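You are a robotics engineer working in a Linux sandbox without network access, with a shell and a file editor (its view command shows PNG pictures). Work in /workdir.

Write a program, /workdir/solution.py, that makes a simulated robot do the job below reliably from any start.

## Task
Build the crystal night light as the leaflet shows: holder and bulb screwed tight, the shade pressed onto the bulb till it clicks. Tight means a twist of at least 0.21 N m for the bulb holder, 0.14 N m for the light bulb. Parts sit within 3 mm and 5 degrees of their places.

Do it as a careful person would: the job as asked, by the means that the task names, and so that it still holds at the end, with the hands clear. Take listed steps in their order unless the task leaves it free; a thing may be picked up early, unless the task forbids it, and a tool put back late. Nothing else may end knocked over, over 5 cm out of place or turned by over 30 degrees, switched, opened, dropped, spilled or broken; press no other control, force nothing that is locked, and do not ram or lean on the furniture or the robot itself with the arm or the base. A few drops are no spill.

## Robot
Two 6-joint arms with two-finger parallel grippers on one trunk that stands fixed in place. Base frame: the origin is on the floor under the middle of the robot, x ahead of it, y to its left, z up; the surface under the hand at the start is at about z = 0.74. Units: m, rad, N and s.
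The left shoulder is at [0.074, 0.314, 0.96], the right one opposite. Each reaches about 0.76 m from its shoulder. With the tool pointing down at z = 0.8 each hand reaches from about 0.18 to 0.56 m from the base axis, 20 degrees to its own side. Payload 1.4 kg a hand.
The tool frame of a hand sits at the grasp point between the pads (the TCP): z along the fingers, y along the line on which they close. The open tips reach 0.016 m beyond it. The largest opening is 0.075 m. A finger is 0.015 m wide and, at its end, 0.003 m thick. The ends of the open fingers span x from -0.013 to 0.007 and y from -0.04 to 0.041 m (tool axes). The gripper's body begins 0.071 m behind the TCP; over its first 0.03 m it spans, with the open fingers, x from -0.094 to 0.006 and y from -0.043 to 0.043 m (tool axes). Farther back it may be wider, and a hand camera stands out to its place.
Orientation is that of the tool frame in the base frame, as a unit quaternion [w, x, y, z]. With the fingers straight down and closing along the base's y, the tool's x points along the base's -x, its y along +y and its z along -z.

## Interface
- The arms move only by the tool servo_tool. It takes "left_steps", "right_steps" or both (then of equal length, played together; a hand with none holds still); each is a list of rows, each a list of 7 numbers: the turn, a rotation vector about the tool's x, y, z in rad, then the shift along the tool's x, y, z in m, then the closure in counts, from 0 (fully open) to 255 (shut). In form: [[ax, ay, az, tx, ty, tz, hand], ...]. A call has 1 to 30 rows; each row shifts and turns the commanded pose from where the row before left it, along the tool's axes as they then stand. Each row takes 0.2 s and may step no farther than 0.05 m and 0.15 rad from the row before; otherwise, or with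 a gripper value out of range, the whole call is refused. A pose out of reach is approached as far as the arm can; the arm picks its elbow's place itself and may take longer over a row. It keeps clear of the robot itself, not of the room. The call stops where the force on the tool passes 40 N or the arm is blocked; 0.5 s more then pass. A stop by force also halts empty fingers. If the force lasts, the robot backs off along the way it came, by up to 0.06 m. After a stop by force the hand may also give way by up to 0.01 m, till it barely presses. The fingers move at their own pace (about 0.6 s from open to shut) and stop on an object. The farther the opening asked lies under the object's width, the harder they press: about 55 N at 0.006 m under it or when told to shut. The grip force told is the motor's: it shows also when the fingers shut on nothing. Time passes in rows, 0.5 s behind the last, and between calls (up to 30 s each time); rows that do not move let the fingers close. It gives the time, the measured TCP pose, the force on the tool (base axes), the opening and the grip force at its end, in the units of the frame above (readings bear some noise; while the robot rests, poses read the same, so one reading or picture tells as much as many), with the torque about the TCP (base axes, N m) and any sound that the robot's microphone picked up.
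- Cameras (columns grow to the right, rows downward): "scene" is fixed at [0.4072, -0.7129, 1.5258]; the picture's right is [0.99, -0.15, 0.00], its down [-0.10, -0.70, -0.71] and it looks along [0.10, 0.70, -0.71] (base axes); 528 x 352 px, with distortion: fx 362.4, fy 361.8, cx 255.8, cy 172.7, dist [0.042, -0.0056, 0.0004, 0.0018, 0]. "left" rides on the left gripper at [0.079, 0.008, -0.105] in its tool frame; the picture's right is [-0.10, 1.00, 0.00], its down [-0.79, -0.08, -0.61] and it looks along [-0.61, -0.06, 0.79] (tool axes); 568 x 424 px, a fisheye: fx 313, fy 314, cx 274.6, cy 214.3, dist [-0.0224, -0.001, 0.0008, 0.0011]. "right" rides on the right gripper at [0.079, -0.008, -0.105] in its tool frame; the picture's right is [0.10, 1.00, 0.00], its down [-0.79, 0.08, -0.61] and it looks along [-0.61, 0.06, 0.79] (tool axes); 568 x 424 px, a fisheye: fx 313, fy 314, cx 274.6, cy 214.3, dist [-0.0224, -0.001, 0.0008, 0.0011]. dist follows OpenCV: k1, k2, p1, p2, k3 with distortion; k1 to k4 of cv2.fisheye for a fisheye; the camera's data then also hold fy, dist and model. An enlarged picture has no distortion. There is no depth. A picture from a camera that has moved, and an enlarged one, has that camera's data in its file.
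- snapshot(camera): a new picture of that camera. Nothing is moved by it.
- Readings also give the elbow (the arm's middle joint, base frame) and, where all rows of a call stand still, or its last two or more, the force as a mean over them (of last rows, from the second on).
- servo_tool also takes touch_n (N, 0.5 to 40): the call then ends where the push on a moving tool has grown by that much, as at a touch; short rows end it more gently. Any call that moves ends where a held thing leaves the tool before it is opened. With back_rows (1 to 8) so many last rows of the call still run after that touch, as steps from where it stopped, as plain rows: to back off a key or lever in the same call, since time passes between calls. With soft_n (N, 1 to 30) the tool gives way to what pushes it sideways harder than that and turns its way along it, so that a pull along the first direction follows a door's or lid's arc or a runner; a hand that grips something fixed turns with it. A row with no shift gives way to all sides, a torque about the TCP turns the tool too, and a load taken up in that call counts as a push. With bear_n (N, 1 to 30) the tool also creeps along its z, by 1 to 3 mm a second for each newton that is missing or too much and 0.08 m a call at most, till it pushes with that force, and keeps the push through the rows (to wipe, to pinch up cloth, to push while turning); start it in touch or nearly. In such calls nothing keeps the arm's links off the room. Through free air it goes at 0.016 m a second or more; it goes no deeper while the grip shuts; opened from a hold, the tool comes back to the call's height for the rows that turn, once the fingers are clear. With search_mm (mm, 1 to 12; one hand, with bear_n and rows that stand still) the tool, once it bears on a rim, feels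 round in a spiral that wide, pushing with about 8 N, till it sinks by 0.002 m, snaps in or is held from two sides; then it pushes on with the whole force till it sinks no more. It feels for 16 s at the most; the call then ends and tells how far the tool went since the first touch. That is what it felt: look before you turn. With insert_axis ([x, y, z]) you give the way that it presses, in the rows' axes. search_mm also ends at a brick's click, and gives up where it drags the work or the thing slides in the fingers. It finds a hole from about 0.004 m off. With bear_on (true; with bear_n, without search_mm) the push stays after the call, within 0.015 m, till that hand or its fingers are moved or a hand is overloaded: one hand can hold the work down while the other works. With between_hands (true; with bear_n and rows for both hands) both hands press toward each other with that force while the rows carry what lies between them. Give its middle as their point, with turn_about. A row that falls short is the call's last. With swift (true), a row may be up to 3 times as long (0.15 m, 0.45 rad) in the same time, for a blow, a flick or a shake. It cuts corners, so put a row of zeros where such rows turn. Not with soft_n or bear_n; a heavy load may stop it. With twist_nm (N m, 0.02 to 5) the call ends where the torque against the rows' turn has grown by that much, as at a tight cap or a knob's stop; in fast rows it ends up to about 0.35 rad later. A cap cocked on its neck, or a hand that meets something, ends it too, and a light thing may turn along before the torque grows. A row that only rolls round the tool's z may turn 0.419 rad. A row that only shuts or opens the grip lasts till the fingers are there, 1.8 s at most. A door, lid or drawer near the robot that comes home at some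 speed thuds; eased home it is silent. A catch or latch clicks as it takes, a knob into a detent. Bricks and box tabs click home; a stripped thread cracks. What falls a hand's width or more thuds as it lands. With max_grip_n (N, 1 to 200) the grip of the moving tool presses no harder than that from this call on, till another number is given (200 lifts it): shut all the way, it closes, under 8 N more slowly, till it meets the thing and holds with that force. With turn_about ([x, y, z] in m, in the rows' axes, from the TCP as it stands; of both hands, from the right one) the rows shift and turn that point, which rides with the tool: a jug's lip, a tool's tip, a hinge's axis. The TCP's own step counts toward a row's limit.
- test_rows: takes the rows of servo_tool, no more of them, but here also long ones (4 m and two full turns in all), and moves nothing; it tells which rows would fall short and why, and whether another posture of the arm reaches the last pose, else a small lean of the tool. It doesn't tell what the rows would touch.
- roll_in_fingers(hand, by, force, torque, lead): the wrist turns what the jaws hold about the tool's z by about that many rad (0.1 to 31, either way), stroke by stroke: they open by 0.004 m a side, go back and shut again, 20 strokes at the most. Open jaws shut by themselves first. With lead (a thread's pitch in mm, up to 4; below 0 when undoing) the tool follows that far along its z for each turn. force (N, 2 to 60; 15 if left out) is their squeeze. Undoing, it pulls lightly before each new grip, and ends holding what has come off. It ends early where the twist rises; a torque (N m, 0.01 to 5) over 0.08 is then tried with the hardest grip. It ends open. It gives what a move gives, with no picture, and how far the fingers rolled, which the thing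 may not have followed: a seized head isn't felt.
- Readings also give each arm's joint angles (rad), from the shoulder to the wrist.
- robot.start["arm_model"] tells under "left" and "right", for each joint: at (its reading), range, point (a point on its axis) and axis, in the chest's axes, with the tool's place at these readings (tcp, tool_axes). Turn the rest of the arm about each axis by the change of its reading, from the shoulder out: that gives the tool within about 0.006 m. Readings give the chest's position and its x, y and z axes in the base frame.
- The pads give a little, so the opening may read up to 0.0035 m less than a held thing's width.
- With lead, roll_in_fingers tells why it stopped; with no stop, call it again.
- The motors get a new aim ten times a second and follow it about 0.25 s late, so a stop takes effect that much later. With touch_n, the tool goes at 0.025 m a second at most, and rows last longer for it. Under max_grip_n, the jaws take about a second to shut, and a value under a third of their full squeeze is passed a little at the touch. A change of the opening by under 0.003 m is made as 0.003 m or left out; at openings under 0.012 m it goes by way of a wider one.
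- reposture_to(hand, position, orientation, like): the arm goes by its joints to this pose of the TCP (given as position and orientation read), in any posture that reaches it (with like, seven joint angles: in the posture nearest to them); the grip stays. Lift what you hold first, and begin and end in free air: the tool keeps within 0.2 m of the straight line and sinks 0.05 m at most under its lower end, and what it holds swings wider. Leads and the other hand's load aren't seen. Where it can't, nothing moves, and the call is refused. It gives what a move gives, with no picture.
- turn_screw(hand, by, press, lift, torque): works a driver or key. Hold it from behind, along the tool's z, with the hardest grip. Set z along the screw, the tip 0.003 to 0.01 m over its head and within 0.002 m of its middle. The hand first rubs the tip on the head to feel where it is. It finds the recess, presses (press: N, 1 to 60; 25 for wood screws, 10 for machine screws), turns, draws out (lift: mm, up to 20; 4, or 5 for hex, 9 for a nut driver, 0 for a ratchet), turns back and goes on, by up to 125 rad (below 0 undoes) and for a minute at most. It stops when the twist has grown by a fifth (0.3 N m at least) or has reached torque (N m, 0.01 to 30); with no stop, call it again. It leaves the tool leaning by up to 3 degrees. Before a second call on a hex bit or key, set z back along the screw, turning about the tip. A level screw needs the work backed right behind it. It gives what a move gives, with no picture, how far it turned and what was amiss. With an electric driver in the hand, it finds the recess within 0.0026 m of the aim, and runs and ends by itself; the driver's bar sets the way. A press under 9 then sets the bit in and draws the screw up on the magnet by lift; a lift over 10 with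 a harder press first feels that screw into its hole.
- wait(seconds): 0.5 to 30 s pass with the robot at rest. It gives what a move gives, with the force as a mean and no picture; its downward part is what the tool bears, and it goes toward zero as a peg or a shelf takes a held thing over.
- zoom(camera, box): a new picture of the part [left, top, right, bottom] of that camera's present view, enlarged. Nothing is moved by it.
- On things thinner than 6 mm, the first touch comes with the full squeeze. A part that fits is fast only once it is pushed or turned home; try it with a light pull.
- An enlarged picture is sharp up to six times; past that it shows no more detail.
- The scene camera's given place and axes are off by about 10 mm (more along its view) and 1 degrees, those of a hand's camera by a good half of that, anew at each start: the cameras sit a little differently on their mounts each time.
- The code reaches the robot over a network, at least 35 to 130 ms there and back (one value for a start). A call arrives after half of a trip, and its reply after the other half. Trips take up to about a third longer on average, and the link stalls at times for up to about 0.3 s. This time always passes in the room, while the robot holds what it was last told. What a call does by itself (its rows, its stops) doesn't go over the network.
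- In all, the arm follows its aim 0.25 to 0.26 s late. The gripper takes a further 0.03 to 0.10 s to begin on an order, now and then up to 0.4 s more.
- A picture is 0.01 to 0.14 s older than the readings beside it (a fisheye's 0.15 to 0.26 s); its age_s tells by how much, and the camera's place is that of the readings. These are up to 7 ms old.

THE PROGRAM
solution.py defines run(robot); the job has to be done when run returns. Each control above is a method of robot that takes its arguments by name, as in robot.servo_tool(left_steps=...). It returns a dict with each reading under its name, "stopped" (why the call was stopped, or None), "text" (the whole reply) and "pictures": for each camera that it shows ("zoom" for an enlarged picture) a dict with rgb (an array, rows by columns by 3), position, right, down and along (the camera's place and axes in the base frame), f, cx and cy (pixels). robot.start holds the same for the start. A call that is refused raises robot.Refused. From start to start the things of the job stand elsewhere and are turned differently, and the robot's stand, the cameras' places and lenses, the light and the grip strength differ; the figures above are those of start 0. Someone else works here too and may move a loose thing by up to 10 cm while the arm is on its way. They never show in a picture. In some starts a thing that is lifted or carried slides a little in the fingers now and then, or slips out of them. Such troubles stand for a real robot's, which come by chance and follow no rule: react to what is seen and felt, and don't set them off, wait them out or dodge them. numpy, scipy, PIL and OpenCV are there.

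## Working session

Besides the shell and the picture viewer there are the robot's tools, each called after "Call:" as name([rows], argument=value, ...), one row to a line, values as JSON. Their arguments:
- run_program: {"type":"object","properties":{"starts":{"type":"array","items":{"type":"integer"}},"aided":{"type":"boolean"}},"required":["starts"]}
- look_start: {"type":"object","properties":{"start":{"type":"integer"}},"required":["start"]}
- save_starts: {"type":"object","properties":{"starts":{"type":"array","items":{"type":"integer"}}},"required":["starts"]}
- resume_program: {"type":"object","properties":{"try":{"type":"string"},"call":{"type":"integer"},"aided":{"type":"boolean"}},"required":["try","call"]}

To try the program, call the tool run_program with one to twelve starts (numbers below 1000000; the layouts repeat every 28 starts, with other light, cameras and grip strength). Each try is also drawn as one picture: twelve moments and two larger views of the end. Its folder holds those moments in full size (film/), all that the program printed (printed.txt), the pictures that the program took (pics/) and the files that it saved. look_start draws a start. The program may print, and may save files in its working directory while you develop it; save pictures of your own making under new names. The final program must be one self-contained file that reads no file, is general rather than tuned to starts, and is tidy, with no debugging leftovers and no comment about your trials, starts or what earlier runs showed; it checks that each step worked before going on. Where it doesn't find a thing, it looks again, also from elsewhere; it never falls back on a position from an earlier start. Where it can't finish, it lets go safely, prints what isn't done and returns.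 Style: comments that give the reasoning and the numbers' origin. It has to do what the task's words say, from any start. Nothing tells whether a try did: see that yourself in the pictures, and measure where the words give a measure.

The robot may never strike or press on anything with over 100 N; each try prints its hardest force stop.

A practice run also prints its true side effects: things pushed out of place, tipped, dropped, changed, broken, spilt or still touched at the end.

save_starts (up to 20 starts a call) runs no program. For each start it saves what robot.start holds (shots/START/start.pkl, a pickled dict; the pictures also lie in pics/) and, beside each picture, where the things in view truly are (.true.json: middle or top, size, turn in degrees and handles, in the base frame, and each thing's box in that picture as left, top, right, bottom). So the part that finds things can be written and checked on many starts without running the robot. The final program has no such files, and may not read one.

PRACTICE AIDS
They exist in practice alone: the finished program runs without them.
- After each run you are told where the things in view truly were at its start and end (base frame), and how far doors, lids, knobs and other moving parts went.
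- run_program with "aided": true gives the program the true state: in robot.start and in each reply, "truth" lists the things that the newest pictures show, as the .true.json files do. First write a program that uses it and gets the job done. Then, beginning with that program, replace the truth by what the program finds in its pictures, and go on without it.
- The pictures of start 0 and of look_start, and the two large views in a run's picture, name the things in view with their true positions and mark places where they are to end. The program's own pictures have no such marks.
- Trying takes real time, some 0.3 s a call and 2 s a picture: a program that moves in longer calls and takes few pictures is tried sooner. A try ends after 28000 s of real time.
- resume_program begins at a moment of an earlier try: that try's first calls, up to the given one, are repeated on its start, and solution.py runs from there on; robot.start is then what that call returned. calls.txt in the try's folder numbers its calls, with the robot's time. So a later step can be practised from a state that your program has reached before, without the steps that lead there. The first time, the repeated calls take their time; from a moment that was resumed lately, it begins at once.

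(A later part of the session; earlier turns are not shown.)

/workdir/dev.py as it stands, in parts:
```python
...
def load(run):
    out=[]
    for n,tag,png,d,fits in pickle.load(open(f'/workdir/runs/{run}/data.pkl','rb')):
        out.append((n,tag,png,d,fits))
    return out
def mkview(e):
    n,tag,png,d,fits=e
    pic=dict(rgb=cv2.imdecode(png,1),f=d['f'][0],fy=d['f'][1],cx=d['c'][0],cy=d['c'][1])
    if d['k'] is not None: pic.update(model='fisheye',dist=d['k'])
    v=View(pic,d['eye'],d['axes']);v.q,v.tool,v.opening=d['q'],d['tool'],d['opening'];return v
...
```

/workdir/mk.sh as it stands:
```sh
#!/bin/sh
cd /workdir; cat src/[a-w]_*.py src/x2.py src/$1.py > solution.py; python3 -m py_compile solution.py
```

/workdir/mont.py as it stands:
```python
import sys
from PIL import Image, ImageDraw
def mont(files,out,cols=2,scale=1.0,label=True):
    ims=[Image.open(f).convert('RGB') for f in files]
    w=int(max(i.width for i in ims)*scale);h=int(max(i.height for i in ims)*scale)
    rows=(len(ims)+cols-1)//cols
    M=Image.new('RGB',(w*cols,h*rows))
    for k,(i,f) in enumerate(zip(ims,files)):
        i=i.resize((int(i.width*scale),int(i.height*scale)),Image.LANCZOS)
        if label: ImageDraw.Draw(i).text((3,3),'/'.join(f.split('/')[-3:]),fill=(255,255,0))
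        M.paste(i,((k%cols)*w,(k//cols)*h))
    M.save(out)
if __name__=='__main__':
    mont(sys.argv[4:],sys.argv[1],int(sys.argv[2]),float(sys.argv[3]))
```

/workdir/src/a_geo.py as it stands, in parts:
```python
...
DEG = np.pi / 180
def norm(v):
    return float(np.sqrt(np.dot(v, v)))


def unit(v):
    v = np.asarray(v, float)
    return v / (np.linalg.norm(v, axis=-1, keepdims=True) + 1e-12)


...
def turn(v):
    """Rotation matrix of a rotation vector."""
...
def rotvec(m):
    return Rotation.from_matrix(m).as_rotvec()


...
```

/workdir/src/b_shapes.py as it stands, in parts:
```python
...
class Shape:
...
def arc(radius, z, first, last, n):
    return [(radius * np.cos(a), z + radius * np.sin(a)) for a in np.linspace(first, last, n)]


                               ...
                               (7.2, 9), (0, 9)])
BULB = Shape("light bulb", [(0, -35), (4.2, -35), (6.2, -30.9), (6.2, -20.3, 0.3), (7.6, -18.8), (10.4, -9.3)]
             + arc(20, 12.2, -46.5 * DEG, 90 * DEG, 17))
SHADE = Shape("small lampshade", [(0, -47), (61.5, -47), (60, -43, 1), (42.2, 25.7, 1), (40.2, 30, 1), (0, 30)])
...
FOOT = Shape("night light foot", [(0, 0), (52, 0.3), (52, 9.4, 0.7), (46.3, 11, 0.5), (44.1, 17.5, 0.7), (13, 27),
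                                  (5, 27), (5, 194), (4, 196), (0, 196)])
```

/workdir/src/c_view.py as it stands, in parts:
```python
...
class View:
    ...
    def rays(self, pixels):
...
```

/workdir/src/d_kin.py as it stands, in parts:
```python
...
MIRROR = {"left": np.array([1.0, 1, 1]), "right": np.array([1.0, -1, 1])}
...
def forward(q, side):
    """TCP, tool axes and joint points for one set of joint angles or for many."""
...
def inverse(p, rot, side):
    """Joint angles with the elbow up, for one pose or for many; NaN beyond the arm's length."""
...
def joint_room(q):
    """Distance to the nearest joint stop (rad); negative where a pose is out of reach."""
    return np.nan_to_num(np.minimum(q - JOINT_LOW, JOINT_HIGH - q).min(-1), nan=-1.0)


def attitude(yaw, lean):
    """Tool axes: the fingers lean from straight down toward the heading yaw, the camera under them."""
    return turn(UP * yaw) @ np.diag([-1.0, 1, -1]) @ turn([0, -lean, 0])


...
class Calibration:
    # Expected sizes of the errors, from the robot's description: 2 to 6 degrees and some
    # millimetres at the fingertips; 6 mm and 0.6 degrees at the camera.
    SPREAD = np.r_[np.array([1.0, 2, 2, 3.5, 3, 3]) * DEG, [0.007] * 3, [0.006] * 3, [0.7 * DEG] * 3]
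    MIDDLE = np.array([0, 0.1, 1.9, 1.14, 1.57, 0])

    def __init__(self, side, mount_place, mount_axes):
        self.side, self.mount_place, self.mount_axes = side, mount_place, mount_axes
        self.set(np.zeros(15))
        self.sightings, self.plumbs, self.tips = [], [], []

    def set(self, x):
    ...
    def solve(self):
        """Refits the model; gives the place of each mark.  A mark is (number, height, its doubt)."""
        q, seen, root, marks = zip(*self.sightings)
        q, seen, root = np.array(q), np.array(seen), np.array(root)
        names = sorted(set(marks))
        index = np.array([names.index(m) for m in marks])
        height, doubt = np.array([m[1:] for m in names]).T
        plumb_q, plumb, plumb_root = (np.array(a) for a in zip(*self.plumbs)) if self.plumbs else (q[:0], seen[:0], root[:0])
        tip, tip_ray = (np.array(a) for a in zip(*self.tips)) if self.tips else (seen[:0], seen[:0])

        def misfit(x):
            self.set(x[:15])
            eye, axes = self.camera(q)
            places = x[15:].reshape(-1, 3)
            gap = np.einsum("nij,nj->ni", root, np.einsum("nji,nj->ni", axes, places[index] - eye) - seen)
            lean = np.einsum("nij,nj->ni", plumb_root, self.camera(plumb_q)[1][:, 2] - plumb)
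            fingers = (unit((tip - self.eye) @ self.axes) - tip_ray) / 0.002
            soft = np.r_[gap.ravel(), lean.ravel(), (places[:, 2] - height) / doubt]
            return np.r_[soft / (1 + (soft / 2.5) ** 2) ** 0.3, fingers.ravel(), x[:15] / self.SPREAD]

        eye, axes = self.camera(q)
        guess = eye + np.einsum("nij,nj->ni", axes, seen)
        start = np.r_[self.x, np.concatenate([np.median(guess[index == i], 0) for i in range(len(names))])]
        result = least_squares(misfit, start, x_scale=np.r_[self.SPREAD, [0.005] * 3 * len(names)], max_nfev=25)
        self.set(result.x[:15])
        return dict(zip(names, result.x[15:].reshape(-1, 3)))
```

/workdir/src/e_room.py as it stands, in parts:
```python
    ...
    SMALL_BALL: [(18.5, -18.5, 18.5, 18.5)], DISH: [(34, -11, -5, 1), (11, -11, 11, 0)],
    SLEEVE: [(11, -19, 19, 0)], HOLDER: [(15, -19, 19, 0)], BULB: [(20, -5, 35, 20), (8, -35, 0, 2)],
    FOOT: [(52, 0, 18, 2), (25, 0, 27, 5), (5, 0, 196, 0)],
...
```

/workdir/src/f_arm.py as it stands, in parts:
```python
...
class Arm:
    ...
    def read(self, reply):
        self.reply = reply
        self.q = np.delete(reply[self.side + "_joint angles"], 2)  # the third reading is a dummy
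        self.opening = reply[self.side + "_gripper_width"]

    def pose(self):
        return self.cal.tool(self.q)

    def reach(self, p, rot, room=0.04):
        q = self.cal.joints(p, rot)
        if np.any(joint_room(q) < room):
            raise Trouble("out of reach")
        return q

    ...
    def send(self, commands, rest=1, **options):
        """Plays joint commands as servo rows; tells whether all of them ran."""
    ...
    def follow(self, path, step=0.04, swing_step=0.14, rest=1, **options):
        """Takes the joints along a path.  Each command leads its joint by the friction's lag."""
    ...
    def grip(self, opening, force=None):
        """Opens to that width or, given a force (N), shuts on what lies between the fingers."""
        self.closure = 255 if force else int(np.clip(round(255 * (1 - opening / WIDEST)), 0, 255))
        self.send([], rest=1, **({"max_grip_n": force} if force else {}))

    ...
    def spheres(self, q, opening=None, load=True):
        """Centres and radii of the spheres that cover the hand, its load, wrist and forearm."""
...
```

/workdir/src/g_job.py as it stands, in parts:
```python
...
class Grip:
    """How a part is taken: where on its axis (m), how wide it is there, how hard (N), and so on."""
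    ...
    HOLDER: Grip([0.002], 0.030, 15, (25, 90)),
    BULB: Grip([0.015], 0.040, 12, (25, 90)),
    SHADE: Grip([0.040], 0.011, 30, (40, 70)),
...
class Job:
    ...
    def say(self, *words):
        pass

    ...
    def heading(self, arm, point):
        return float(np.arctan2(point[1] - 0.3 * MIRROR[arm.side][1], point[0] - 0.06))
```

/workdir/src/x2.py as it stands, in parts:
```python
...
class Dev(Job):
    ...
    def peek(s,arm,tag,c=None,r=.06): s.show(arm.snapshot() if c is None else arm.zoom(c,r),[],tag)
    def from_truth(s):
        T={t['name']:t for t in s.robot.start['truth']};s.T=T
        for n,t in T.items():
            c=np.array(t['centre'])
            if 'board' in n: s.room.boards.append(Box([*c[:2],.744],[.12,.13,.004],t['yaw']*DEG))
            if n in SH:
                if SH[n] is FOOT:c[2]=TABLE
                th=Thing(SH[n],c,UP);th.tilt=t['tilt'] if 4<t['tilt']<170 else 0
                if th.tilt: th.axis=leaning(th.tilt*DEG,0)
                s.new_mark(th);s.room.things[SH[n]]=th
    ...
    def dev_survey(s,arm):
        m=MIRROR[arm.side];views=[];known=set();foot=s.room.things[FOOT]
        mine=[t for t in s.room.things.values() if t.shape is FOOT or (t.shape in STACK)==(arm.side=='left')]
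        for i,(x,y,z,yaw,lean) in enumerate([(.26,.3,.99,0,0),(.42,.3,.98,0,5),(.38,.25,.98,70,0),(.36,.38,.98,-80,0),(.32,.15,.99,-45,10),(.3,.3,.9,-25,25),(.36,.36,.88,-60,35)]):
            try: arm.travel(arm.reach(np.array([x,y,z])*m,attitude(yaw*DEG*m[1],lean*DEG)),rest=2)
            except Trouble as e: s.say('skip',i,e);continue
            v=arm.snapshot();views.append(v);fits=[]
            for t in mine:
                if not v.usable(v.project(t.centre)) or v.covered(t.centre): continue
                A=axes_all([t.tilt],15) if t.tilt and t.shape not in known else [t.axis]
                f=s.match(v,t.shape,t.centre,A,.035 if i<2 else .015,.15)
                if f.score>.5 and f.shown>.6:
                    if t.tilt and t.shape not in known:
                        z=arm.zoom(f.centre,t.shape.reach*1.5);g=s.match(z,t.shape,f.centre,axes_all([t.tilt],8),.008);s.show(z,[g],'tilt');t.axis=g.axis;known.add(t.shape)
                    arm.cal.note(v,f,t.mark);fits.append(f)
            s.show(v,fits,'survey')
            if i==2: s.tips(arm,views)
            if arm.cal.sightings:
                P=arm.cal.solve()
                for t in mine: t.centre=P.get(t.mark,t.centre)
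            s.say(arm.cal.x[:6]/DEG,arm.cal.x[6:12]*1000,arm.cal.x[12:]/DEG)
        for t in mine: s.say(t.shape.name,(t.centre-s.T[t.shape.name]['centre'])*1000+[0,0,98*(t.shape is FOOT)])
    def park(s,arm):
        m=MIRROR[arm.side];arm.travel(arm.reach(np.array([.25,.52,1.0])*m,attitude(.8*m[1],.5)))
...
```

```bash
cd /workdir && python3 - <<'E'
import re
p='src/b_shapes.py';s=open(p).read()
s=s.replace('''BULB = Shape("light bulb", [(0, -35), (4.2, -35), (6.2, -30.9), (6.2, -20.3, 0.3), (7.6, -18.8), (10.4, -9.3)]
             + arc(20, 12.2, -46.5 * DEG, 90 * DEG, 17))''','''BULB = Shape("light bulb", [(0, -35.1), (4.4, -35.1), (6.5, -30.8), (6.5, -19.7, 0.3), (7.9, -18.2), (10.9, -8.2)]
             + arc(20.9, 14.2, -46.5 * DEG, 90 * DEG, 17))''')
open(p,'w').write(s)
p='src/e_room.py';s=open(p).read()
s=s.replace("BULB: [(20, -5, 35, 20), (8, -35, 0, 2)]","BULB: [(21, -7, 35, 21), (8, -35, 0, 2)]")
open(p,'w').write(s)
p='src/d_kin.py';s=open(p).read()
s=s.replace('''            soft = np.r_[gap.ravel(), lean.ravel(), (places[:, 2] - height) / doubt]
            return np.r_[soft / (1 + (soft / 2.5) ** 2) ** 0.3, fingers.ravel(), x[:15] / self.SPREAD]''','''            soft = np.r_[gap.ravel(), lean.ravel()]
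            return np.r_[soft / (1 + (soft / 2.5) ** 2) ** 0.25, (places[:, 2] - height) / doubt, fingers.ravel(), x[:15] / self.SPREAD]''')
s=s.replace("max_nfev=25","max_nfev=40").replace("[0.007] * 3, [0.006] * 3","[0.008] * 3, [0.007] * 3")
open(p,'w').write(s)
p='src/g_job.py';s=open(p).read()
s=s.replace("BULB: Grip([0.015], 0.040","BULB: Grip([0.014], 0.042")
open(p,'w').write(s)
p='src/x2.py';s=open(p).read()
s=s.replace("for t in mine: s.say(t.shape.name,(t.centre-s.T[t.shape.name]['centre'])*1000+[0,0,98*(t.shape is FOOT)])","for t in mine:\n            s.say(t.shape.name,(t.centre-s.T[t.shape.name]['centre'])*1000+[0,0,98*(t.shape is FOOT)])\n            if t.shape is not FOOT: t.centre[2]=s.T[t.shape.name]['centre'][2]")
open(p,'w').write(s)
E
python3 - <<'E'
import json,glob
for n in range(20):
    T={}
    for f in glob.glob(f'/workdir/shots/{n}/pics/*scene*.true.json'):
        d=json.load(open(f))
        d=d if isinstance(d,list) else d.get('things',d)
        for t in d: T[t['name']]=t
    s=''
    for k in ['night light foot','bronze collar','large crystal ball','brass bead','small crystal ball','drip dish','candle sleeve','bulb holder','light bulb','small lampshade']:
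        t=T.get(k)
        s+=' %s(%.2f,%.2f,%d)'%(k.split()[-1][:2] if 'ball' not in k else k[:2],*t['centre'][:2],t['tilt']) if t else ' --'
    print(n,s)
E
./mk.sh e6
```

```text
0  fo(0.46,0.00,0) co(0.31,0.27,0) la(0.51,0.29,0) be(0.35,0.17,32) sm(0.57,0.43,59) di(0.59,0.27,0) sl(0.46,0.21,0) ho(0.41,-0.36,90) bu(0.48,-0.18,73) la(0.53,-0.35,0)
1  fo(0.54,-0.05,0) co(0.32,0.24,0) la(0.37,-0.01,35) be(0.40,0.34,0) sm(0.47,0.14,0) di(0.48,0.33,0) sl(0.61,0.25,90) ho(0.32,-0.19,90) bu(0.31,-0.43,73) la(0.45,-0.34,0)
2  fo(0.46,0.03,0) co(0.51,0.41,19) la(0.39,0.21,0) be(0.28,0.36,0) sm(0.51,0.24,0) di(0.34,0.41,0) sl(0.30,0.32,0) ho(0.40,-0.11,90) bu(0.33,-0.31,73) la(0.50,-0.17,6)
3  fo(0.61,-0.05,0) co(0.61,0.35,0) la(0.39,0.31,0) be(0.53,0.12,0) sm(0.38,0.25,0) di(0.64,0.19,19) sl(0.53,0.37,0) ho(0.40,-0.29,90) bu(0.42,-0.42,73) la(0.59,-0.29,0)
4  fo(0.47,0.04,0) co(0.48,0.43,25) la(0.36,0.45,0) be(0.27,0.21,0) sm(0.30,0.30,0) di(0.29,0.37,0) sl(0.32,0.22,90) ho(0.22,-0.32,90) bu(0.22,-0.15,62) la(0.40,-0.27,0)
5  fo(0.43,0.09,0) co(0.52,0.39,0) la(0.45,0.34,2) be(0.29,0.43,0) sm(0.48,0.26,0) di(0.26,0.22,13) sl(0.38,0.43,0) ho(0.32,-0.33,90) bu(0.27,-0.22,73) la(0.41,-0.11,0)
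6  fo(0.41,0.05,0) co(0.23,0.38,25) la(0.39,0.30,0) be(0.24,0.47,36) sm(0.48,0.27,0) di(0.32,0.34,0) sl(0.36,0.23,0) ho(0.28,-0.35,90) bu(0.21,-0.23,72) la(0.39,-0.28,0)
7  fo(0.40,0.14,0) co(0.52,0.27,18) la(0.53,0.39,0) be(0.39,0.46,0) sm(0.47,0.42,0) di(0.27,0.29,18) sl(0.26,0.50,0) ho(0.40,-0.09,90) bu(0.30,-0.21,73) la(0.50,-0.23,0)
8  fo(0.53,0.09,0) co(0.54,0.34,0) la(0.45,0.42,0) be(0.40,0.21,0) sm(0.37,0.28,0) di(0.28,0.38,19) sl(0.54,0.26,0) ho(0.28,-0.12,90) bu(0.41,-0.09,73) la(0.42,-0.19,0)
9  fo(0.33,-0.12,0) co(0.46,0.17,0) la(0.46,0.24,0) be(0.41,0.06,0) sm(0.27,0.20,0) di(0.48,0.06,10) sl(0.43,0.35,90) ho(0.24,-0.48,90) bu(0.45,-0.46,73) la(0.49,-0.25,4)
10  fo(0.41,-0.14,0) co(0.56,0.26,0) la(0.34,0.45,0) be(0.45,0.10,0) sm(0.54,0.38,180) di(0.31,0.20,7) sl(0.43,0.22,0) ho(0.33,-0.45,90) bu(0.38,-0.36,73) la(0.50,-0.44,0)
11  fo(0.38,-0.01,0) co(0.31,0.16,22) la(0.38,0.38,0) be(0.51,0.38,0) sm(0.50,0.20,0) di(0.27,0.35,0) sl(0.26,0.17,0) ho(0.34,-0.39,90) bu(0.38,-0.22,73) la(0.51,-0.23,7)
12  fo(0.58,-0.06,0) co(0.32,0.30,21) la(0.43,0.25,0) be(0.58,0.18,0) sm(0.34,0.47,180) di(0.59,0.24,18) sl(0.41,0.38,0) ho(0.36,-0.32,90) bu(0.32,-0.24,73) la(0.48,-0.33,0)
13  fo(0.45,0.13,0) co(0.30,0.46,0) la(0.45,0.39,0) be(0.54,0.31,0) sm(0.38,0.29,0) di(0.52,0.49,0) sl(0.40,0.49,0) ho(0.28,-0.17,90) bu(0.27,-0.09,73) la(0.41,-0.03,7)
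14  fo(0.51,-0.00,0) co(0.28,0.36,20) la(0.47,0.17,0) be(0.39,0.19,0) sm(0.54,0.33,0) di(0.44,0.36,0) sl(0.32,0.13,0) ho(0.32,-0.37,90) bu(0.36,-0.20,73) la(0.52,-0.21,0)
15  fo(0.56,-0.06,0) co(0.47,0.18,0) la(0.55,0.23,0) be(0.48,0.33,36) sm(0.54,0.13,0) di(0.40,0.26,0) sl(0.40,0.36,0) ho(0.51,-0.23,90) bu(0.40,-0.22,73) la(0.49,-0.37,0)
16  fo(0.43,0.01,0) co(0.32,0.25,0) la(0.48,0.27,0) be(0.49,0.42,43) sm(0.43,0.16,0) di(0.21,0.41,7) sl(0.33,0.44,90) ho(0.25,-0.28,90) bu(0.23,-0.08,73) la(0.44,-0.29,0)
17  fo(0.52,-0.07,0) co(0.42,0.31,0) la(0.34,0.29,0) be(0.31,0.20,39) sm(0.67,0.18,58) di(0.40,0.21,0) sl(0.35,0.10,0) ho(0.31,-0.27,90) bu(0.40,-0.47,73) la(0.54,-0.25,5)
18  fo(0.30,-0.03,0) co(0.26,0.35,0) la(0.56,0.29,180) be(0.37,0.22,0) sm(0.41,0.33,0) di(0.26,0.24,0) sl(0.34,0.32,0) ho(0.39,-0.39,90) bu(0.34,-0.48,73) la(0.39,-0.24,0)
19  fo(0.42,0.02,0) co(0.53,0.41,19) la(0.28,0.37,0) be(0.43,0.47,0) sm(0.50,0.27,0) di(0.39,0.34,0) sl(0.41,0.23,0) ho(0.45,-0.14,90) bu(0.29,-0.18,73) la(0.43,-0.32,0)
```

Call:
run_program(starts=[5], aided=true)

```text
start 5: the program ran to its end; ended at 63 s after 52 calls; force stops 0; side effects: lamp foot is still touched; picture: runs/011_start5/film.png
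truly, at the start (base frame, m): night light foot middle [0.426, 0.094, 0.838], turned 46.0 degrees; bronze collar middle [0.524, 0.394, 0.754], turned -17.0 degrees; large crystal ball middle [0.447, 0.344, 0.769], turned -70.0 degrees; brass bead middle [0.293, 0.43, 0.754], turned -107.0 degrees; small crystal ball middle [0.48, 0.259, 0.764], turned 177.0 degrees; drip dish middle [0.26, 0.224, 0.755], turned 35.0 degrees; candle sleeve middle [0.384, 0.426, 0.767], turned 55.0 degrees; bulb holder middle [0.319, -0.328, 0.763], turned 21.0 degrees; light bulb middle [0.273, -0.223, 0.764], turned -134.0 degrees; small lampshade middle [0.414, -0.114, 0.795], turned -111.0 degrees; crystal ball board middle [0.4, 0.344, 0.749], turned -88.0 degrees; lampshade board middle [0.375, -0.213, 0.751], turned -83.0 degrees; folded blue t-shirt middle [0.415, -0.66, 0.771], turned -89.0 degrees; folded blue t-shirt middle [0.425, -0.656, 0.75], turned -91.0 degrees
truly, at the end (base frame, m): night light foot middle [0.423, 0.096, 0.84], turned 46.0 degrees; bronze collar middle [0.425, 0.095, 0.772], turned -80.0 degrees; large crystal ball middle [0.447, 0.344, 0.769], turned -70.0 degrees; brass bead middle [0.293, 0.43, 0.754], turned -107.0 degrees; small crystal ball middle [0.48, 0.259, 0.764], turned 177.0 degrees; drip dish middle [0.26, 0.224, 0.755], turned 35.0 degrees; candle sleeve middle [0.384, 0.426, 0.767], turned 55.0 degrees; bulb holder middle [0.319, -0.328, 0.763], turned 21.0 degrees; light bulb middle [0.273, -0.223, 0.764], turned -134.0 degrees; small lampshade middle [0.414, -0.114, 0.795], turned -111.0 degrees; night light leaflet middle [0.71, 0.003, 0.873], turned -87.0 degrees; folded blue t-shirt middle [0.415, -0.66, 0.771], turned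 -89.0 degrees; crystal ball board middle [0.4, 0.344, 0.749], turned -88.0 degrees; folded blue t-shirt middle [0.425, -0.656, 0.75], turned -91.0 degrees; lampshade board middle [0.375, -0.213, 0.751], turned -83.0 degrees
```

```bash
cd /workdir && cat runs/011_start5/log.txt | tail -n +12; ls runs/011_start5/d*.jpg | wc -l
```

```text
18 #5 t foot 0.86/1.00 collar 0.95/1.00 l ball 0.82/0.79 survey
18 [-0.   -0.28  1.22  2.07  2.76  3.11] [ 0.01  0.01  1.63 -3.03 -1.79  0.54] [0.77 0.12 0.21]
21 #6 t foot 0.84/0.61 collar 0.94/1.00 l ball 0.89/1.00 survey
21 [-0.   -0.34  3.08  0.82  2.98  3.09] [ 0.01  0.01 -5.01 -0.83 -1.9  -0.12] [ 0.74 -0.52  0.08]
23 #7 t foot 0.84/1.00 collar 0.95/1.00 l ball 0.83/1.00 survey
23 [-0.   -0.15  1.11  3.06  2.52  2.89] [ 0.01  0.01 -6.82 -0.27 -2.17  0.4 ] [ 0.61 -0.83  0.19]
23 night light foot [-1.49  3.98 -1.1 ]
23 bronze collar [-4.31  1.58 -8.21]
23 large crystal ball [-3.11  1.21 -7.07]
23 brass bead [-5.83 -0.74 -6.94]
23 small crystal ball [-2.33  1.12 -6.36]
23 drip dish [-2.53 -3.25 -4.35]
23 candle sleeve [-3.53 -0.31 -6.37]
23 grasp 43 1.792 30 [ 1.5   0.   11.63]
28 #8 collar 0.95/1.00 measure [ 2.52 -1.38 -7.01] 0.3709
30 #9 collar 0.95/1.00 measure [1.67 0.18 0.85] 0.5291
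31 at grasp 0.6377 [-0.06  0.27  0.57]
33 gripped 0.0327 15.2 [ 4.54  0.54 11.88]
35 #10 collar 0.96/0.96 hold [ 3.42 -0.09 -0.75] 0.7791 [ 7.96 -0.09 11.12] [-0.51 -0.01 -0.86]
35    TRUTH bronze collar [0.52, 0.392, 0.789] tilt 1 yaw -17
39 #11 collar 0.94/0.96 hold [ 0.04  0.01 -0.12] 0.07951 [ 7.99 -0.08 11.  ] [-0.51 -0.01 -0.86]
39 #12 rod 0.93/0.79 rod [ 4.89 -0.48 -5.69] [0.   0.01 1.  ]
44 settle 2.817
44    TRUTH night light foot [0.426, 0.094, 0.838] tilt 0 yaw 46
44    TRUTH bronze collar [0.423, 0.095, 0.956] tilt 1 yaw -66
44 #13 collar 0.94/0.96 hold [-0.01  0.01  0.03] 0.02627 [ 7.98 -0.07 11.04] [-0.51 -0.01 -0.86]
44 #14 rod 0.89/0.76 rod [-0.02  0.42 -0.93] [0.   0.01 1.  ]
48 settle 0.3042
48    TRUTH night light foot [0.426, 0.094, 0.838] tilt 0 yaw 46
48    TRUTH bronze collar [0.425, 0.095, 0.945] tilt 1 yaw -66
48 #15 collar 0.94/0.96 hold [-0.01 -0.    0.01] 0.05427 [ 7.97 -0.07 11.05] [-0.51 -0.01 -0.86]
48 #16 rod 0.74/0.63 rod [ 0.9  -1.07 -7.7 ] [ 0.03 -0.01  1.  ]
54 settle 0.3821
54    TRUTH night light foot [0.426, 0.094, 0.838] tilt 0 yaw 46
54    TRUTH bronze collar [0.426, 0.094, 0.935] tilt 2 yaw -67
57 in [ 0.96 -2.99 -1.88] [0.1, -0.1, 0.9]
57 #17 in
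57    TRUTH night light foot [0.426, 0.094, 0.838] tilt 0 yaw 46
57    TRUTH bronze collar [0.426, 0.094, 0.77] tilt 0 yaw -80
59 in [ 4.72 -2.55  9.62] [-1.8, 1.0, 7.1]
59 #18 in
59    TRUTH night light foot [0.426, 0.094, 0.838] tilt 0 yaw 45
59    TRUTH bronze collar [0.426, 0.094, 0.77] tilt 0 yaw -80
63 pivot [ 5.25 -3.3   3.73]
63 #19 pivot
63    TRUTH night light foot [0.423, 0.096, 0.84] tilt 2 yaw 46
63    TRUTH bronze collar [0.425, 0.095, 0.772] tilt 2 yaw -80
Traceback (most recent call last):
  File "solution.py", line 1041, in run
    try: experiment(j)
         ~~~~~~~~~~^^^
  File "solution.py", line 1062, in experiment
    h.axis=rot.T@UP;j.check_hold(L)
                    ~~~~~~~~~~~~^^^
  File "solution.py", line 888, in check_hold
    raise Trouble("the %s is not in the fingers" % shape.name)
<run_path>.Trouble: the bronze collar is not in the fingers

20
```

```bash
cd /workdir && python3 mont.py v/a.png 4 0.62 runs/011_start5/d0{08,09,10,12,14,16,17,18}.jpg
```

```text
(no output)
```

View /workdir/v/a.png

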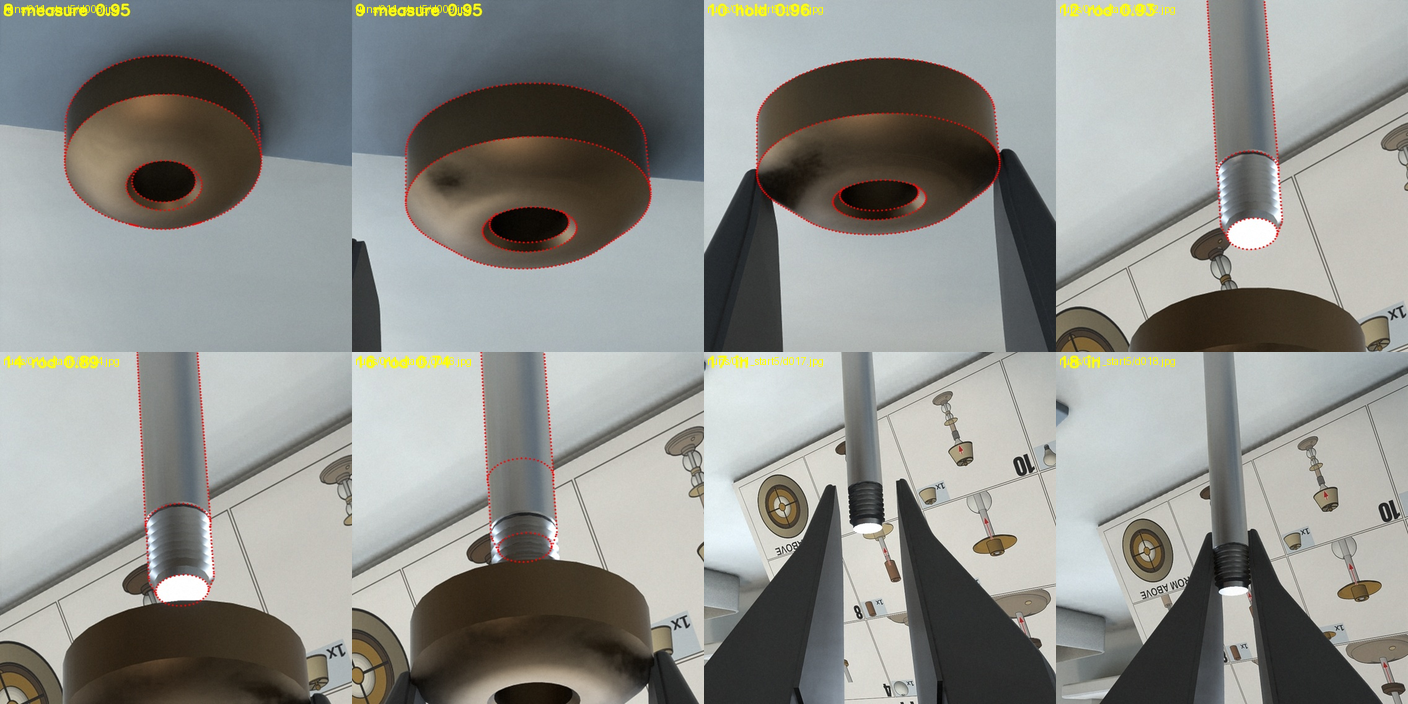

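```bash
cd /workdir && python3 - <<'E'
p='src/x2.py';s=open(p).read()
s=s.replace("for n,t in T.items():\n            c=np.array","for n,t in sorted(T.items(),key=lambda x:'board' not in x[0]):\n            c=np.array")
open(p,'w').write(s)
E
cat > src/e8.py <<'E'
def experiment(j):
    for A in (j.left,j.right):
        m=MIRROR[A.side]
        A.follow([A.reach(np.array([.3,.42,.99])*m,attitude(0,.2))],rest=2)
        for w in (.075,.045,.015):
            A.grip(w);A.send([],rest=3);p,rot=A.pose()
            for sg in (-1,1): j.peek(A,'tip',p+rot@[0,sg*(A.opening/2),.004],.02)
        j.peek(A,'all')
        pickle.dump((A.cal.mount_place,A.cal.mount_axes),open(A.side+'.pkl','wb'))
E
./mk.sh e8
```

```text
(no output)
```

Call:
run_program(starts=[5,14,3], aided=true)

```text
start 5: the program ran to its end; ended at 17 s after 28 calls; force stops 0; side effects: none; picture: runs/012_start5/film.png
truly, at the start (base frame, m): night light foot middle [0.426, 0.094, 0.838], turned 46.0 degrees; bronze collar middle [0.524, 0.394, 0.754], turned -17.0 degrees; large crystal ball middle [0.447, 0.344, 0.769], turned -70.0 degrees; brass bead middle [0.293, 0.43, 0.754], turned -107.0 degrees; small crystal ball middle [0.48, 0.259, 0.764], turned 177.0 degrees; drip dish middle [0.26, 0.224, 0.755], turned 35.0 degrees; candle sleeve middle [0.384, 0.426, 0.767], turned 55.0 degrees; bulb holder middle [0.319, -0.328, 0.763], turned 21.0 degrees; light bulb middle [0.273, -0.223, 0.764], turned -134.0 degrees; small lampshade middle [0.414, -0.114, 0.795], turned -111.0 degrees; crystal ball board middle [0.4, 0.344, 0.749], turned -88.0 degrees; lampshade board middle [0.375, -0.213, 0.751], turned -83.0 degrees; folded blue t-shirt middle [0.415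, -0.66, 0.771], turned -89.0 degrees; folded blue t-shirt middle [0.425, -0.656, 0.75], turned -91.0 degrees
truly, at the end (base frame, m): night light foot middle [0.426, 0.094, 0.838], turned 46.0 degrees; bronze collar middle [0.524, 0.394, 0.754], turned -17.0 degrees; large crystal ball middle [0.447, 0.344, 0.769], turned -70.0 degrees; brass bead middle [0.293, 0.43, 0.754], turned -107.0 degrees; small crystal ball middle [0.48, 0.259, 0.764], turned 177.0 degrees; drip dish middle [0.26, 0.224, 0.755], turned 35.0 degrees; candle sleeve middle [0.384, 0.426, 0.767], turned 55.0 degrees; bulb holder middle [0.319, -0.328, 0.763], turned 21.0 degrees; light bulb middle [0.273, -0.223, 0.764], turned -134.0 degrees; small lampshade middle [0.414, -0.114, 0.795], turned -111.0 degrees; crystal ball board middle [0.4, 0.344, 0.749], turned -88.0 degrees; lampshade board middle [0.375, -0.213, 0.751], turned -83.0 degrees; folded blue t-shirt middle [0.415, -0.66, 0.771], turned -89.0 degrees; folded blue t-shirt middle [0.425, -0.656, 0.75], turned -91.0 degrees

start 14: the program ran to its end; ended at 19 s after 28 calls; force stops 0; side effects: none; picture: runs/012_start14/film.png
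truly, at the start (base frame, m): night light foot middle [0.508, -0.002, 0.838], turned -106.0 degrees; bronze collar middle [0.281, 0.356, 0.751], turned -6.0 degrees; large crystal ball middle [0.468, 0.169, 0.769], turned -55.0 degrees; brass bead middle [0.388, 0.186, 0.754], turned -4.0 degrees; small crystal ball middle [0.538, 0.325, 0.764], turned 21.0 degrees; drip dish middle [0.441, 0.362, 0.759], turned -137.0 degrees; candle sleeve middle [0.318, 0.132, 0.767], turned 172.0 degrees; bulb holder middle [0.323, -0.374, 0.763], turned 48.0 degrees; light bulb middle [0.363, -0.205, 0.764], turned 160.0 degrees; small lampshade middle [0.515, -0.212, 0.795], turned -12.0 degrees; crystal ball board middle [0.428, 0.249, 0.749], turned -81.0 degrees; lampshade board middle [0.401, -0.266, 0.751], turned -85.0 degrees; folded blue t-shirt middle [0.415, -0.76, 0.771], turned -89.0 degrees; folded blue t-shirt middle [0.425, -0.755, 0.75], turned -91.0 degrees
truly, at the end (base frame, m): night light foot middle [0.508, -0.002, 0.838], turned -106.0 degrees; bronze collar middle [0.281, 0.356, 0.751], turned -6.0 degrees; large crystal ball middle [0.468, 0.169, 0.769], turned -55.0 degrees; brass bead middle [0.388, 0.186, 0.754], turned -4.0 degrees; small crystal ball middle [0.538, 0.325, 0.764], turned 21.0 degrees; drip dish middle [0.441, 0.362, 0.759], turned -137.0 degrees; candle sleeve middle [0.318, 0.132, 0.767], turned 172.0 degrees; bulb holder middle [0.323, -0.374, 0.763], turned 48.0 degrees; light bulb middle [0.363, -0.205, 0.764], turned 160.0 degrees; small lampshade middle [0.515, -0.212, 0.795], turned -12.0 degrees; lampshade board middle [0.401, -0.266, 0.751], turned -85.0 degrees; crystal ball board middle [0.428, 0.249, 0.749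], turned -81.0 degrees; folded blue t-shirt middle [0.415, -0.76, 0.771], turned -89.0 degrees; folded blue t-shirt middle [0.425, -0.755, 0.75], turned -91.0 degrees

start 3: the program ran to its end; ended at 17 s after 28 calls; force stops 0; side effects: none; picture: runs/012_start3/film.png
truly, at the start (base frame, m): night light foot middle [0.609, -0.047, 0.838], turned 150.0 degrees; bronze collar middle [0.614, 0.347, 0.754], turned -160.0 degrees; large crystal ball middle [0.389, 0.314, 0.769], turned -118.0 degrees; brass bead middle [0.526, 0.118, 0.746], turned -21.0 degrees; small crystal ball middle [0.379, 0.254, 0.764], turned -10.0 degrees; drip dish middle [0.64, 0.192, 0.757], turned 72.0 degrees; candle sleeve middle [0.527, 0.373, 0.767], turned -43.0 degrees; bulb holder middle [0.399, -0.29, 0.763], turned -33.0 degrees; light bulb middle [0.42, -0.422, 0.764], turned 64.0 degrees; small lampshade middle [0.593, -0.29, 0.795], turned 50.0 degrees; crystal ball board middle [0.515, 0.29, 0.749], turned -99.0 degrees; lampshade board middle [0.516, -0.319, 0.751], turned -92.0 degrees
truly, at the end (base frame, m): night light foot middle [0.609, -0.047, 0.838], turned 150.0 degrees; bronze collar middle [0.614, 0.347, 0.754], turned -160.0 degrees; large crystal ball middle [0.389, 0.314, 0.769], turned -118.0 degrees; brass bead middle [0.526, 0.118, 0.746], turned -21.0 degrees; small crystal ball middle [0.379, 0.254, 0.764], turned -10.0 degrees; drip dish middle [0.64, 0.192, 0.757], turned 72.0 degrees; candle sleeve middle [0.527, 0.373, 0.767], turned -43.0 degrees; bulb holder middle [0.399, -0.29, 0.763], turned -33.0 degrees; light bulb middle [0.42, -0.422, 0.764], turned 64.0 degrees; small lampshade middle [0.593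, -0.29, 0.795], turned 50.0 degrees; lampshade board middle [0.516, -0.319, 0.751], turned -92.0 degrees; crystal ball board middle [0.515, 0.29, 0.749], turned -99.0 degrees
```

```bash
cd /workdir && python3 mont.py v/a.png 4 0.62 runs/012_start5/d00{0,1,2,3}.jpg runs/012_start14/d00{7,8}.jpg runs/012_start3/d00{4,6}.jpg
```

```text
(no output)
```

View /workdir/v/a.png

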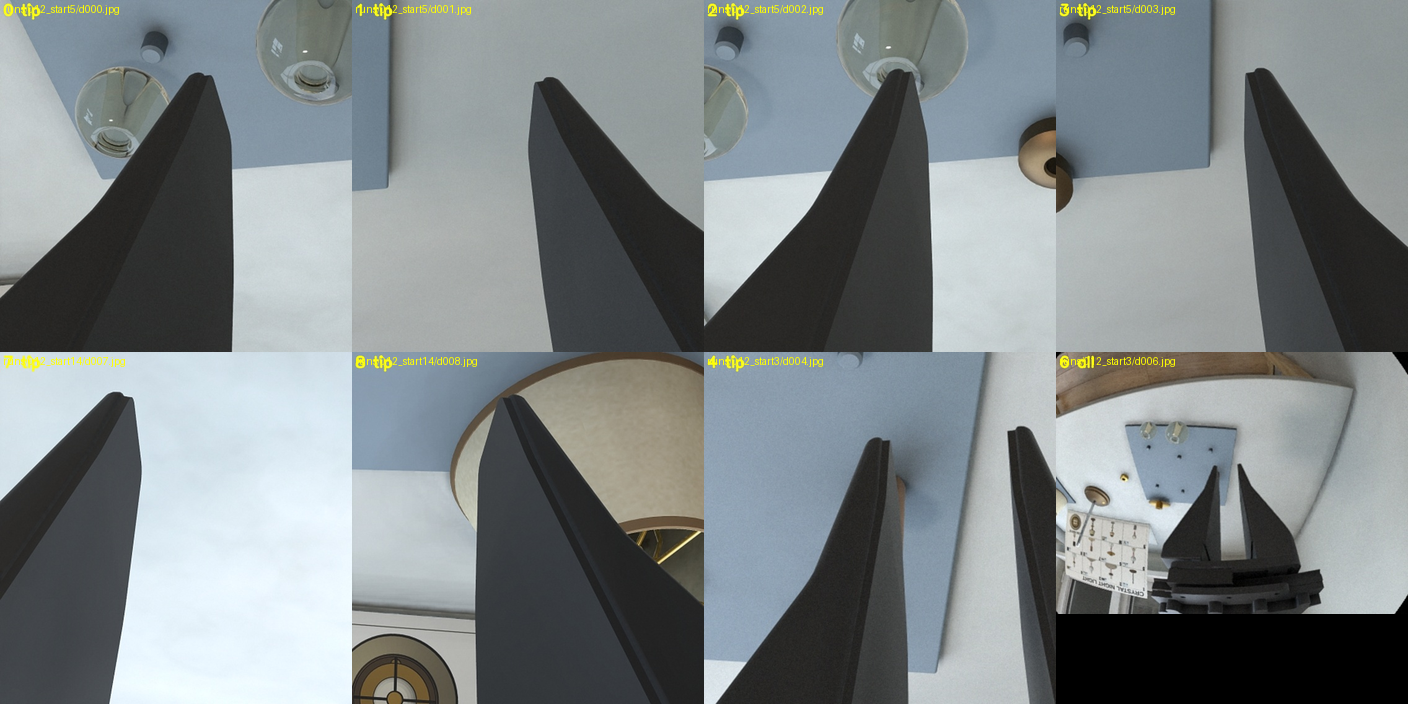

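```bash
cd /workdir && cat > t12.py <<'E'
exec(open('dev.py').read())
def contour(v):
    g=cv2.GaussianBlur(v.rgb.mean(2),(0,0),.6);g=cv2.resize(g,None,fx=4,fy=4,interpolation=cv2.INTER_CUBIC)
    lev=(np.median(g[g<85])+np.median(g[g>110]))/2
    n,lab,st,_=cv2.connectedComponentsWithStats((g<lev).astype(np.uint8));m=(lab==1+np.argmax(st[1:,4])).astype(np.uint8)
    c=max(cv2.findContours(m,cv2.RETR_EXTERNAL,cv2.CHAIN_APPROX_NONE)[0],key=len)
    c=cv2.approxPolyDP(c,3.0,True)[:,0]
    return (c-1.5)/4
for run,k,sg in [('012_start5',1,1),('012_start14',7,-1)]:
    D=load(run);v=mkview(D[k]);c=contour(v);p,rot=v.tool;eye=rot.T@(v.eye-p);R=v.rays(c)@rot
    print(run,v.opening,eye*1000)
    for u,r in zip(c,R):
        a=eye+r*(sg*v.opening/2-eye[1])/r[1];b=eye+r*(.005-eye[0])/r[0]
        print(u,a[[0,2]]*1000,np.array([sg*b[1]-v.opening/2,b[2]])*1000)
E
python3 t12.py
```

```text
012_start5 0.0751 [  79.32    7.81 -103.82]
[295.88 131.88] [16.88 -0.34] [ 5.66 19.35]
[292.88 139.38] [15.94  0.22] [ 5.13 18.18]
[284.38 225.12] [8.54 0.26] [1.49 5.46]
[284.38 253.38] [ 6.47 -0.46] [0.6  1.63]
[305.38 442.12] [ -3.57 -10.59] [ -3.07 -20.23]
[324.12 567.38] [ -9.05 -18.16] [ -4.73 -31.78]
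[567.38 567.38] [ 22.64 -49.94] [  9.25 -33.17]
[567.38 372.88] [ 30.75 -45.87] [ 15.77 -15.14]
[513.12 332.12] [ 28.55 -39.89] [ 13.8  -10.23]
[494.12 314.88] [ 27.83 -37.49] [13.19 -8.08]
[332.62 128.12] [21.92 -8.61] [ 8.77 19.45]
[324.38 124.12] [21.17 -6.76] [ 8.27 20.22]
[313.62 124.12] [19.81 -4.37] [ 7.4  20.37]
[307.12 130.12] [18.56 -3.01] [ 6.64 19.48]
012_start14 0.0749 [  79.41   -7.82 -104.36]
[193.12  64.12] [ 30.34 -15.62] [15.3 30.2]
[182.12  63.88] [ 31.35 -17.52] [16.24 30.07]
[171.12  69.12] [ 32.02 -19.47] [16.9  28.94]
[ -0.38 239.38] [ 36.43 -43.76] [21.67  0.55]
[ -0.38 567.38] [ 22.98 -50.5 ] [  9.44 -33.34]
[175.62 567.38] [  3.29 -30.66] [ -0.67 -32.31]
[200.12 423.38] [  8.55 -22.94] [  1.48 -18.86]
[226.12 217.62] [ 17.79 -12.96] [6.15 6.01]
[228.12 194.12] [ 18.99 -11.99] [6.86 9.4 ]
[227.38 175.88] [ 20.21 -11.71] [ 7.61 12.1 ]
[215.88  79.88] [ 27.23 -11.75] [12.63 27.71]
[212.88  72.88] [ 27.94 -12.17] [13.21 28.92]
[200.62  70.88] [ 29.26 -14.42] [14.34 29.09]
[196.88  66.38] [ 29.87 -15.  ] [14.87 29.85]
```

```bash
cd /workdir && cat > t12.py <<'E'
exec(open('dev.py').read())
def contour(v):
    g=cv2.GaussianBlur(v.rgb.mean(2),(0,0),.6);g=cv2.resize(g,None,fx=2,fy=2,interpolation=cv2.INTER_CUBIC)
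    lev=(np.median(g[g<85])+np.median(g[g>110]))/2
    n,lab,st,_=cv2.connectedComponentsWithStats((g<lev).astype(np.uint8));m=(lab==1+np.argmax(st[1:,4])).astype(np.uint8)
    c=max(cv2.findContours(m,cv2.RETR_EXTERNAL,cv2.CHAIN_APPROX_NONE)[0],key=len)[:,0]
    c=(c-.5)/2;return c[(c.min(1)>3)&(c.max(1)<564)]
S=[]
for r in ('012_start5','012_start14','012_start3'):
    D=load(r)
    for a,side in enumerate(('left','right')):
        mp,mR=pickle.load(open(f'runs/{r}/{side}.pkl','rb'));O=[]
        for k in range(4):
            v=mkview(D[7*a+k]);c=contour(v);top=c[:,1].min();ap=np.array([c[c[:,1]<top+1.5,0].mean(),top])
            c=c[np.linalg.norm(c-ap,axis=1)<330][::10]
            O.append((v.opening,[-1,1][k%2],v.rays(ap)@v.axes,v.rays(c)@v.axes))
        S.append((mp,mR,O))
def cam(s,x): return s[0]+x[:3],turn(x[3:])@s[1]
sp=np.r_[[.007]*3,[.7*DEG]*3];X=[]
for s in S:
    def f(x):
        e,A=cam(s,x);return np.r_[np.concatenate([(unit((np.array([.0062,sg*(w/2+.0016),.0151])-e)@A)-ap)/.002 for w,sg,ap,_ in s[2]]),x/sp]
    r=least_squares(f,np.zeros(6),loss='soft_l1');X.append(r.x);print(r.x[:3]*1000,r.x[3:]/DEG,np.abs(r.fun[:-6]).max()*.002*140)
pad=np.array([(5.4,16),(-6,16),(-8,14.5),(-20,4),(-34,-12)],float);out=np.array([(1,15),(1.6,15.1),(2.4,14.5),(6.8,-10),(9.5,-17)],float)
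def res(x,show=False):
    P=x[:10].reshape(5,2).copy();P[0,1]=16;Q=x[10:20].reshape(5,2);R=[]
    for i,s in enumerate(S):
        y=x[20+6*i:26+6*i];e,A=cam(s,y)
        for w,sg,ap,c in s[2]:
            V=np.r_[np.c_[P[::-1,0],[w*500]*5,P[::-1,1]],np.c_[[6.2]*5,Q[:,0]+w*500,Q[:,1]]]*[1,sg,1]*1e-3
            V=(V-e)@A;V=V[:,:2]/V[:,2:];u=c[:,:2]/c[:,2:];a,d=V[:-1],np.diff(V,axis=0)
            t=((u[:,None]-a)*d).sum(2)/(d*d).sum(1);t=np.clip(t,[-9]+[0]*8,[1]*8+[9]);g=u[:,None]-a-t[...,None]*d
            k=np.linalg.norm(g,axis=2).argmin(1);g=g[np.arange(len(u)),k];sgn=np.sign(g[:,0]*d[k,1]-g[:,1]*d[k,0]);R.append(sgn*np.linalg.norm(g,axis=1)/.001)
            if show: print(i,sg,w,np.median(np.abs(R[-1])).round(2),end=' | ')
        R.append(y/sp)
    R.append((x[:20]-np.r_[pad.ravel(),out.ravel()])/np.r_[.5,1,[3]*18])
    return np.concatenate(R)
x=np.r_[pad.ravel(),out.ravel(),np.ravel(X)]
r=least_squares(res,x,loss='cauchy',x_scale=np.r_[[1]*20,np.tile(sp,6)],max_nfev=40);res(r.x,True);print()
print(r.x[:10].reshape(5,2),r.x[10:20].reshape(5,2));print(r.x[20:].reshape(6,6)*[1000,1000,1000,57,57,57])
E
python3 t12.py
```

```text
[-3.54 -3.49  2.48] [ 0.3  -0.04 -0.2 ] 0.08564465220049167
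[  2.    -5.07 -12.32] [ 0.35 -0.04 -0.14] 6.577991516915175
[-4.95 -4.37 -7.83] [ 0.14 -0.16 -0.46] 1.6521172787983933
[-17.2    6.23  14.14] [-0.88 -0.05  3.51] 14.44154332666069
[ 2.13 -1.03 -2.7 ] [ 0.07  0.01 -0.11] 0.042997608964564504
[-3.06  2.55  0.59] [ 0.05 -0.05 -0.21] 0.03781073393252954
0 -1 0.0751 0.14 | 0 1 0.0751 0.1 | 0 -1 0.0451 0.15 | 0 1 0.0451 0.11 | 1 -1 0.0751 0.2 | 1 1 0.0751 0.14 | 1 -1 0.0451 0.19 | 1 1 0.0451 0.22 | 2 -1 0.0749 0.12 | 2 1 0.0749 0.16 | 2 -1 0.0449 0.32 | 2 1 0.0449 0.17 | 3 -1 0.0749 1.24 | 3 1 0.0749 27.74 | 3 -1 0.0449 1.0 | 3 1 0.0449 25.61 | 4 -1 0.075 0.16 | 4 1 0.075 0.12 | 4 -1 0.045 0.11 | 4 1 0.045 0.12 | 5 -1 0.075 0.11 | 5 1 0.075 0.29 | 5 -1 0.045 0.12 | 5 1 0.045 0.31 | 
[[  5.58  16.  ]
 [ -4.69  16.13]
 [ -7.34  13.49]
 [-19.03   0.35]
 [-33.39 -12.69]] [[ -7.05  10.62]
 [  1.89  16.15]
 [  2.76  15.44]
 [  7.45 -11.1 ]
 [  9.79 -16.91]]
[[ -2.48  -2.24   3.14   0.7   -0.37   0.01]
 [  3.15  -5.23 -11.11   0.69  -0.36  -0.69]
 [ -5.24  -4.61  -7.44  -0.08   0.1   -0.46]
 [-15.46   6.62  11.95  -0.89   0.47   2.56]
 [  2.69  -1.8   -2.59  -0.19  -0.    -0.32]
 [ -2.93   2.62   0.49   0.13   0.11  -0.2 ]]
```

```bash
cd /workdir && grep -h -i -m3 "itself\|robot's\|body" runs/010_start*/calls.txt runs/010_start*/log.txt runs/008*/calls.txt | cut -c1-600 | head; grep -n "stopped" runs/010_start*/log.txt | head; sed -n 1,6p runs/011_start5/calls.txt | cut -c1-300; python3 - <<'E'
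import pickle
d=pickle.load(open('/workdir/shots/0/start.pkl','rb'));print(d.keys());print(d['text'][:100] if 'text' in d else '')
E
```

```text
runs/010_start14/log.txt:31:46 bronze collar -50 35 the arm was stopped on its way
runs/010_start14/log.txt:52:106 candle sleeve 0 45 the arm was stopped on its way
runs/010_start14/log.txt:93:193 light bulb 0 45 the arm was stopped on its way
runs/010_start5/log.txt:28:36 night light foot 0 45 the arm was stopped on its way
runs/010_start5/log.txt:39:73 brass bead -50 35 the arm was stopped on its way
runs/010_start5/log.txt:45:92 drip dish 0 10 the arm was stopped on its way
runs/010_start5/log.txt:46:93 drip dish 50 25 the arm was stopped on its way
runs/010_start5/log.txt:47:93 drip dish -50 35 the arm was stopped on its way
runs/010_start5/log.txt:83:156 night light foot 0 45 the arm was stopped on its way
1 2.2 s servo_tool
2 3.6 s servo_tool
3 3.6 s snapshot
4 4.1 s zoom
5 6.4 s servo_tool
6 6.4 s snapshot
dict_keys(['stopped', 'text', 'time', 'left_position', 'left_orientation', 'left_contact_force', 'left_torque', 'left_gripper_width', 'left_grasp_force', 'left_joint angles', 'left_elbow', 'right_position', 'right_orientation', 'right_contact_force', 'right_torque', 'right_gripper_width', 'right_grasp_force', 'right_joint angles', 'right_elbow', 'chest position', 'chest axes', 'pictures', 'arm_model'])
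time: 0.0
left_position: [0.2204, 0.5087, 0.9646]
left_orientation: [-0.004, -0.005, 1.0, 0.003]
lef
```

```bash
cd /workdir && cat > src/e9.py <<'E'
def experiment(j):
    A=j.left;R=j.robot;rng=np.random.default_rng(1);out=[]
    A.follow([A.reach(np.array([.36,.3,1.0]),attitude(0,.3))],rest=2);j.park(j.right)
    p0,r0,_=forward(A.command,'left');t0=time.time()
    while len(out)<700 and time.time()-t0<420:
        p=rng.uniform([.16,-.15,.755],[.45,.56,1.0])
        if rng.random()<.6:p[2]=.76
        rot=attitude(j.heading(A,p)+rng.uniform(-2,2),rng.uniform(-.4,1.0 if p[2]<.8 else 1.6));q=inverse(p,rot,'left')
        if joint_room(q)<.05: continue
        c,_=A.spheres(q)
        if c[:,0].min()>.24: continue
        P,RR,_=forward(np.linspace(A.command,q,9),'left')
        rows=[[*map(float,rotvec(RR[i].T@RR[i+1])),*map(float,RR[i].T@(P[i+1]-P[i])),0] for i in range(8)]
        r=R.test_rows(left_steps=rows);out.append((q,r['text']))
        if len(out)<4: j.say(r)
    pickle.dump((A.command,out),open('probe.pkl','wb'))
E
./mk.sh e9
```

```text
(no output)
```

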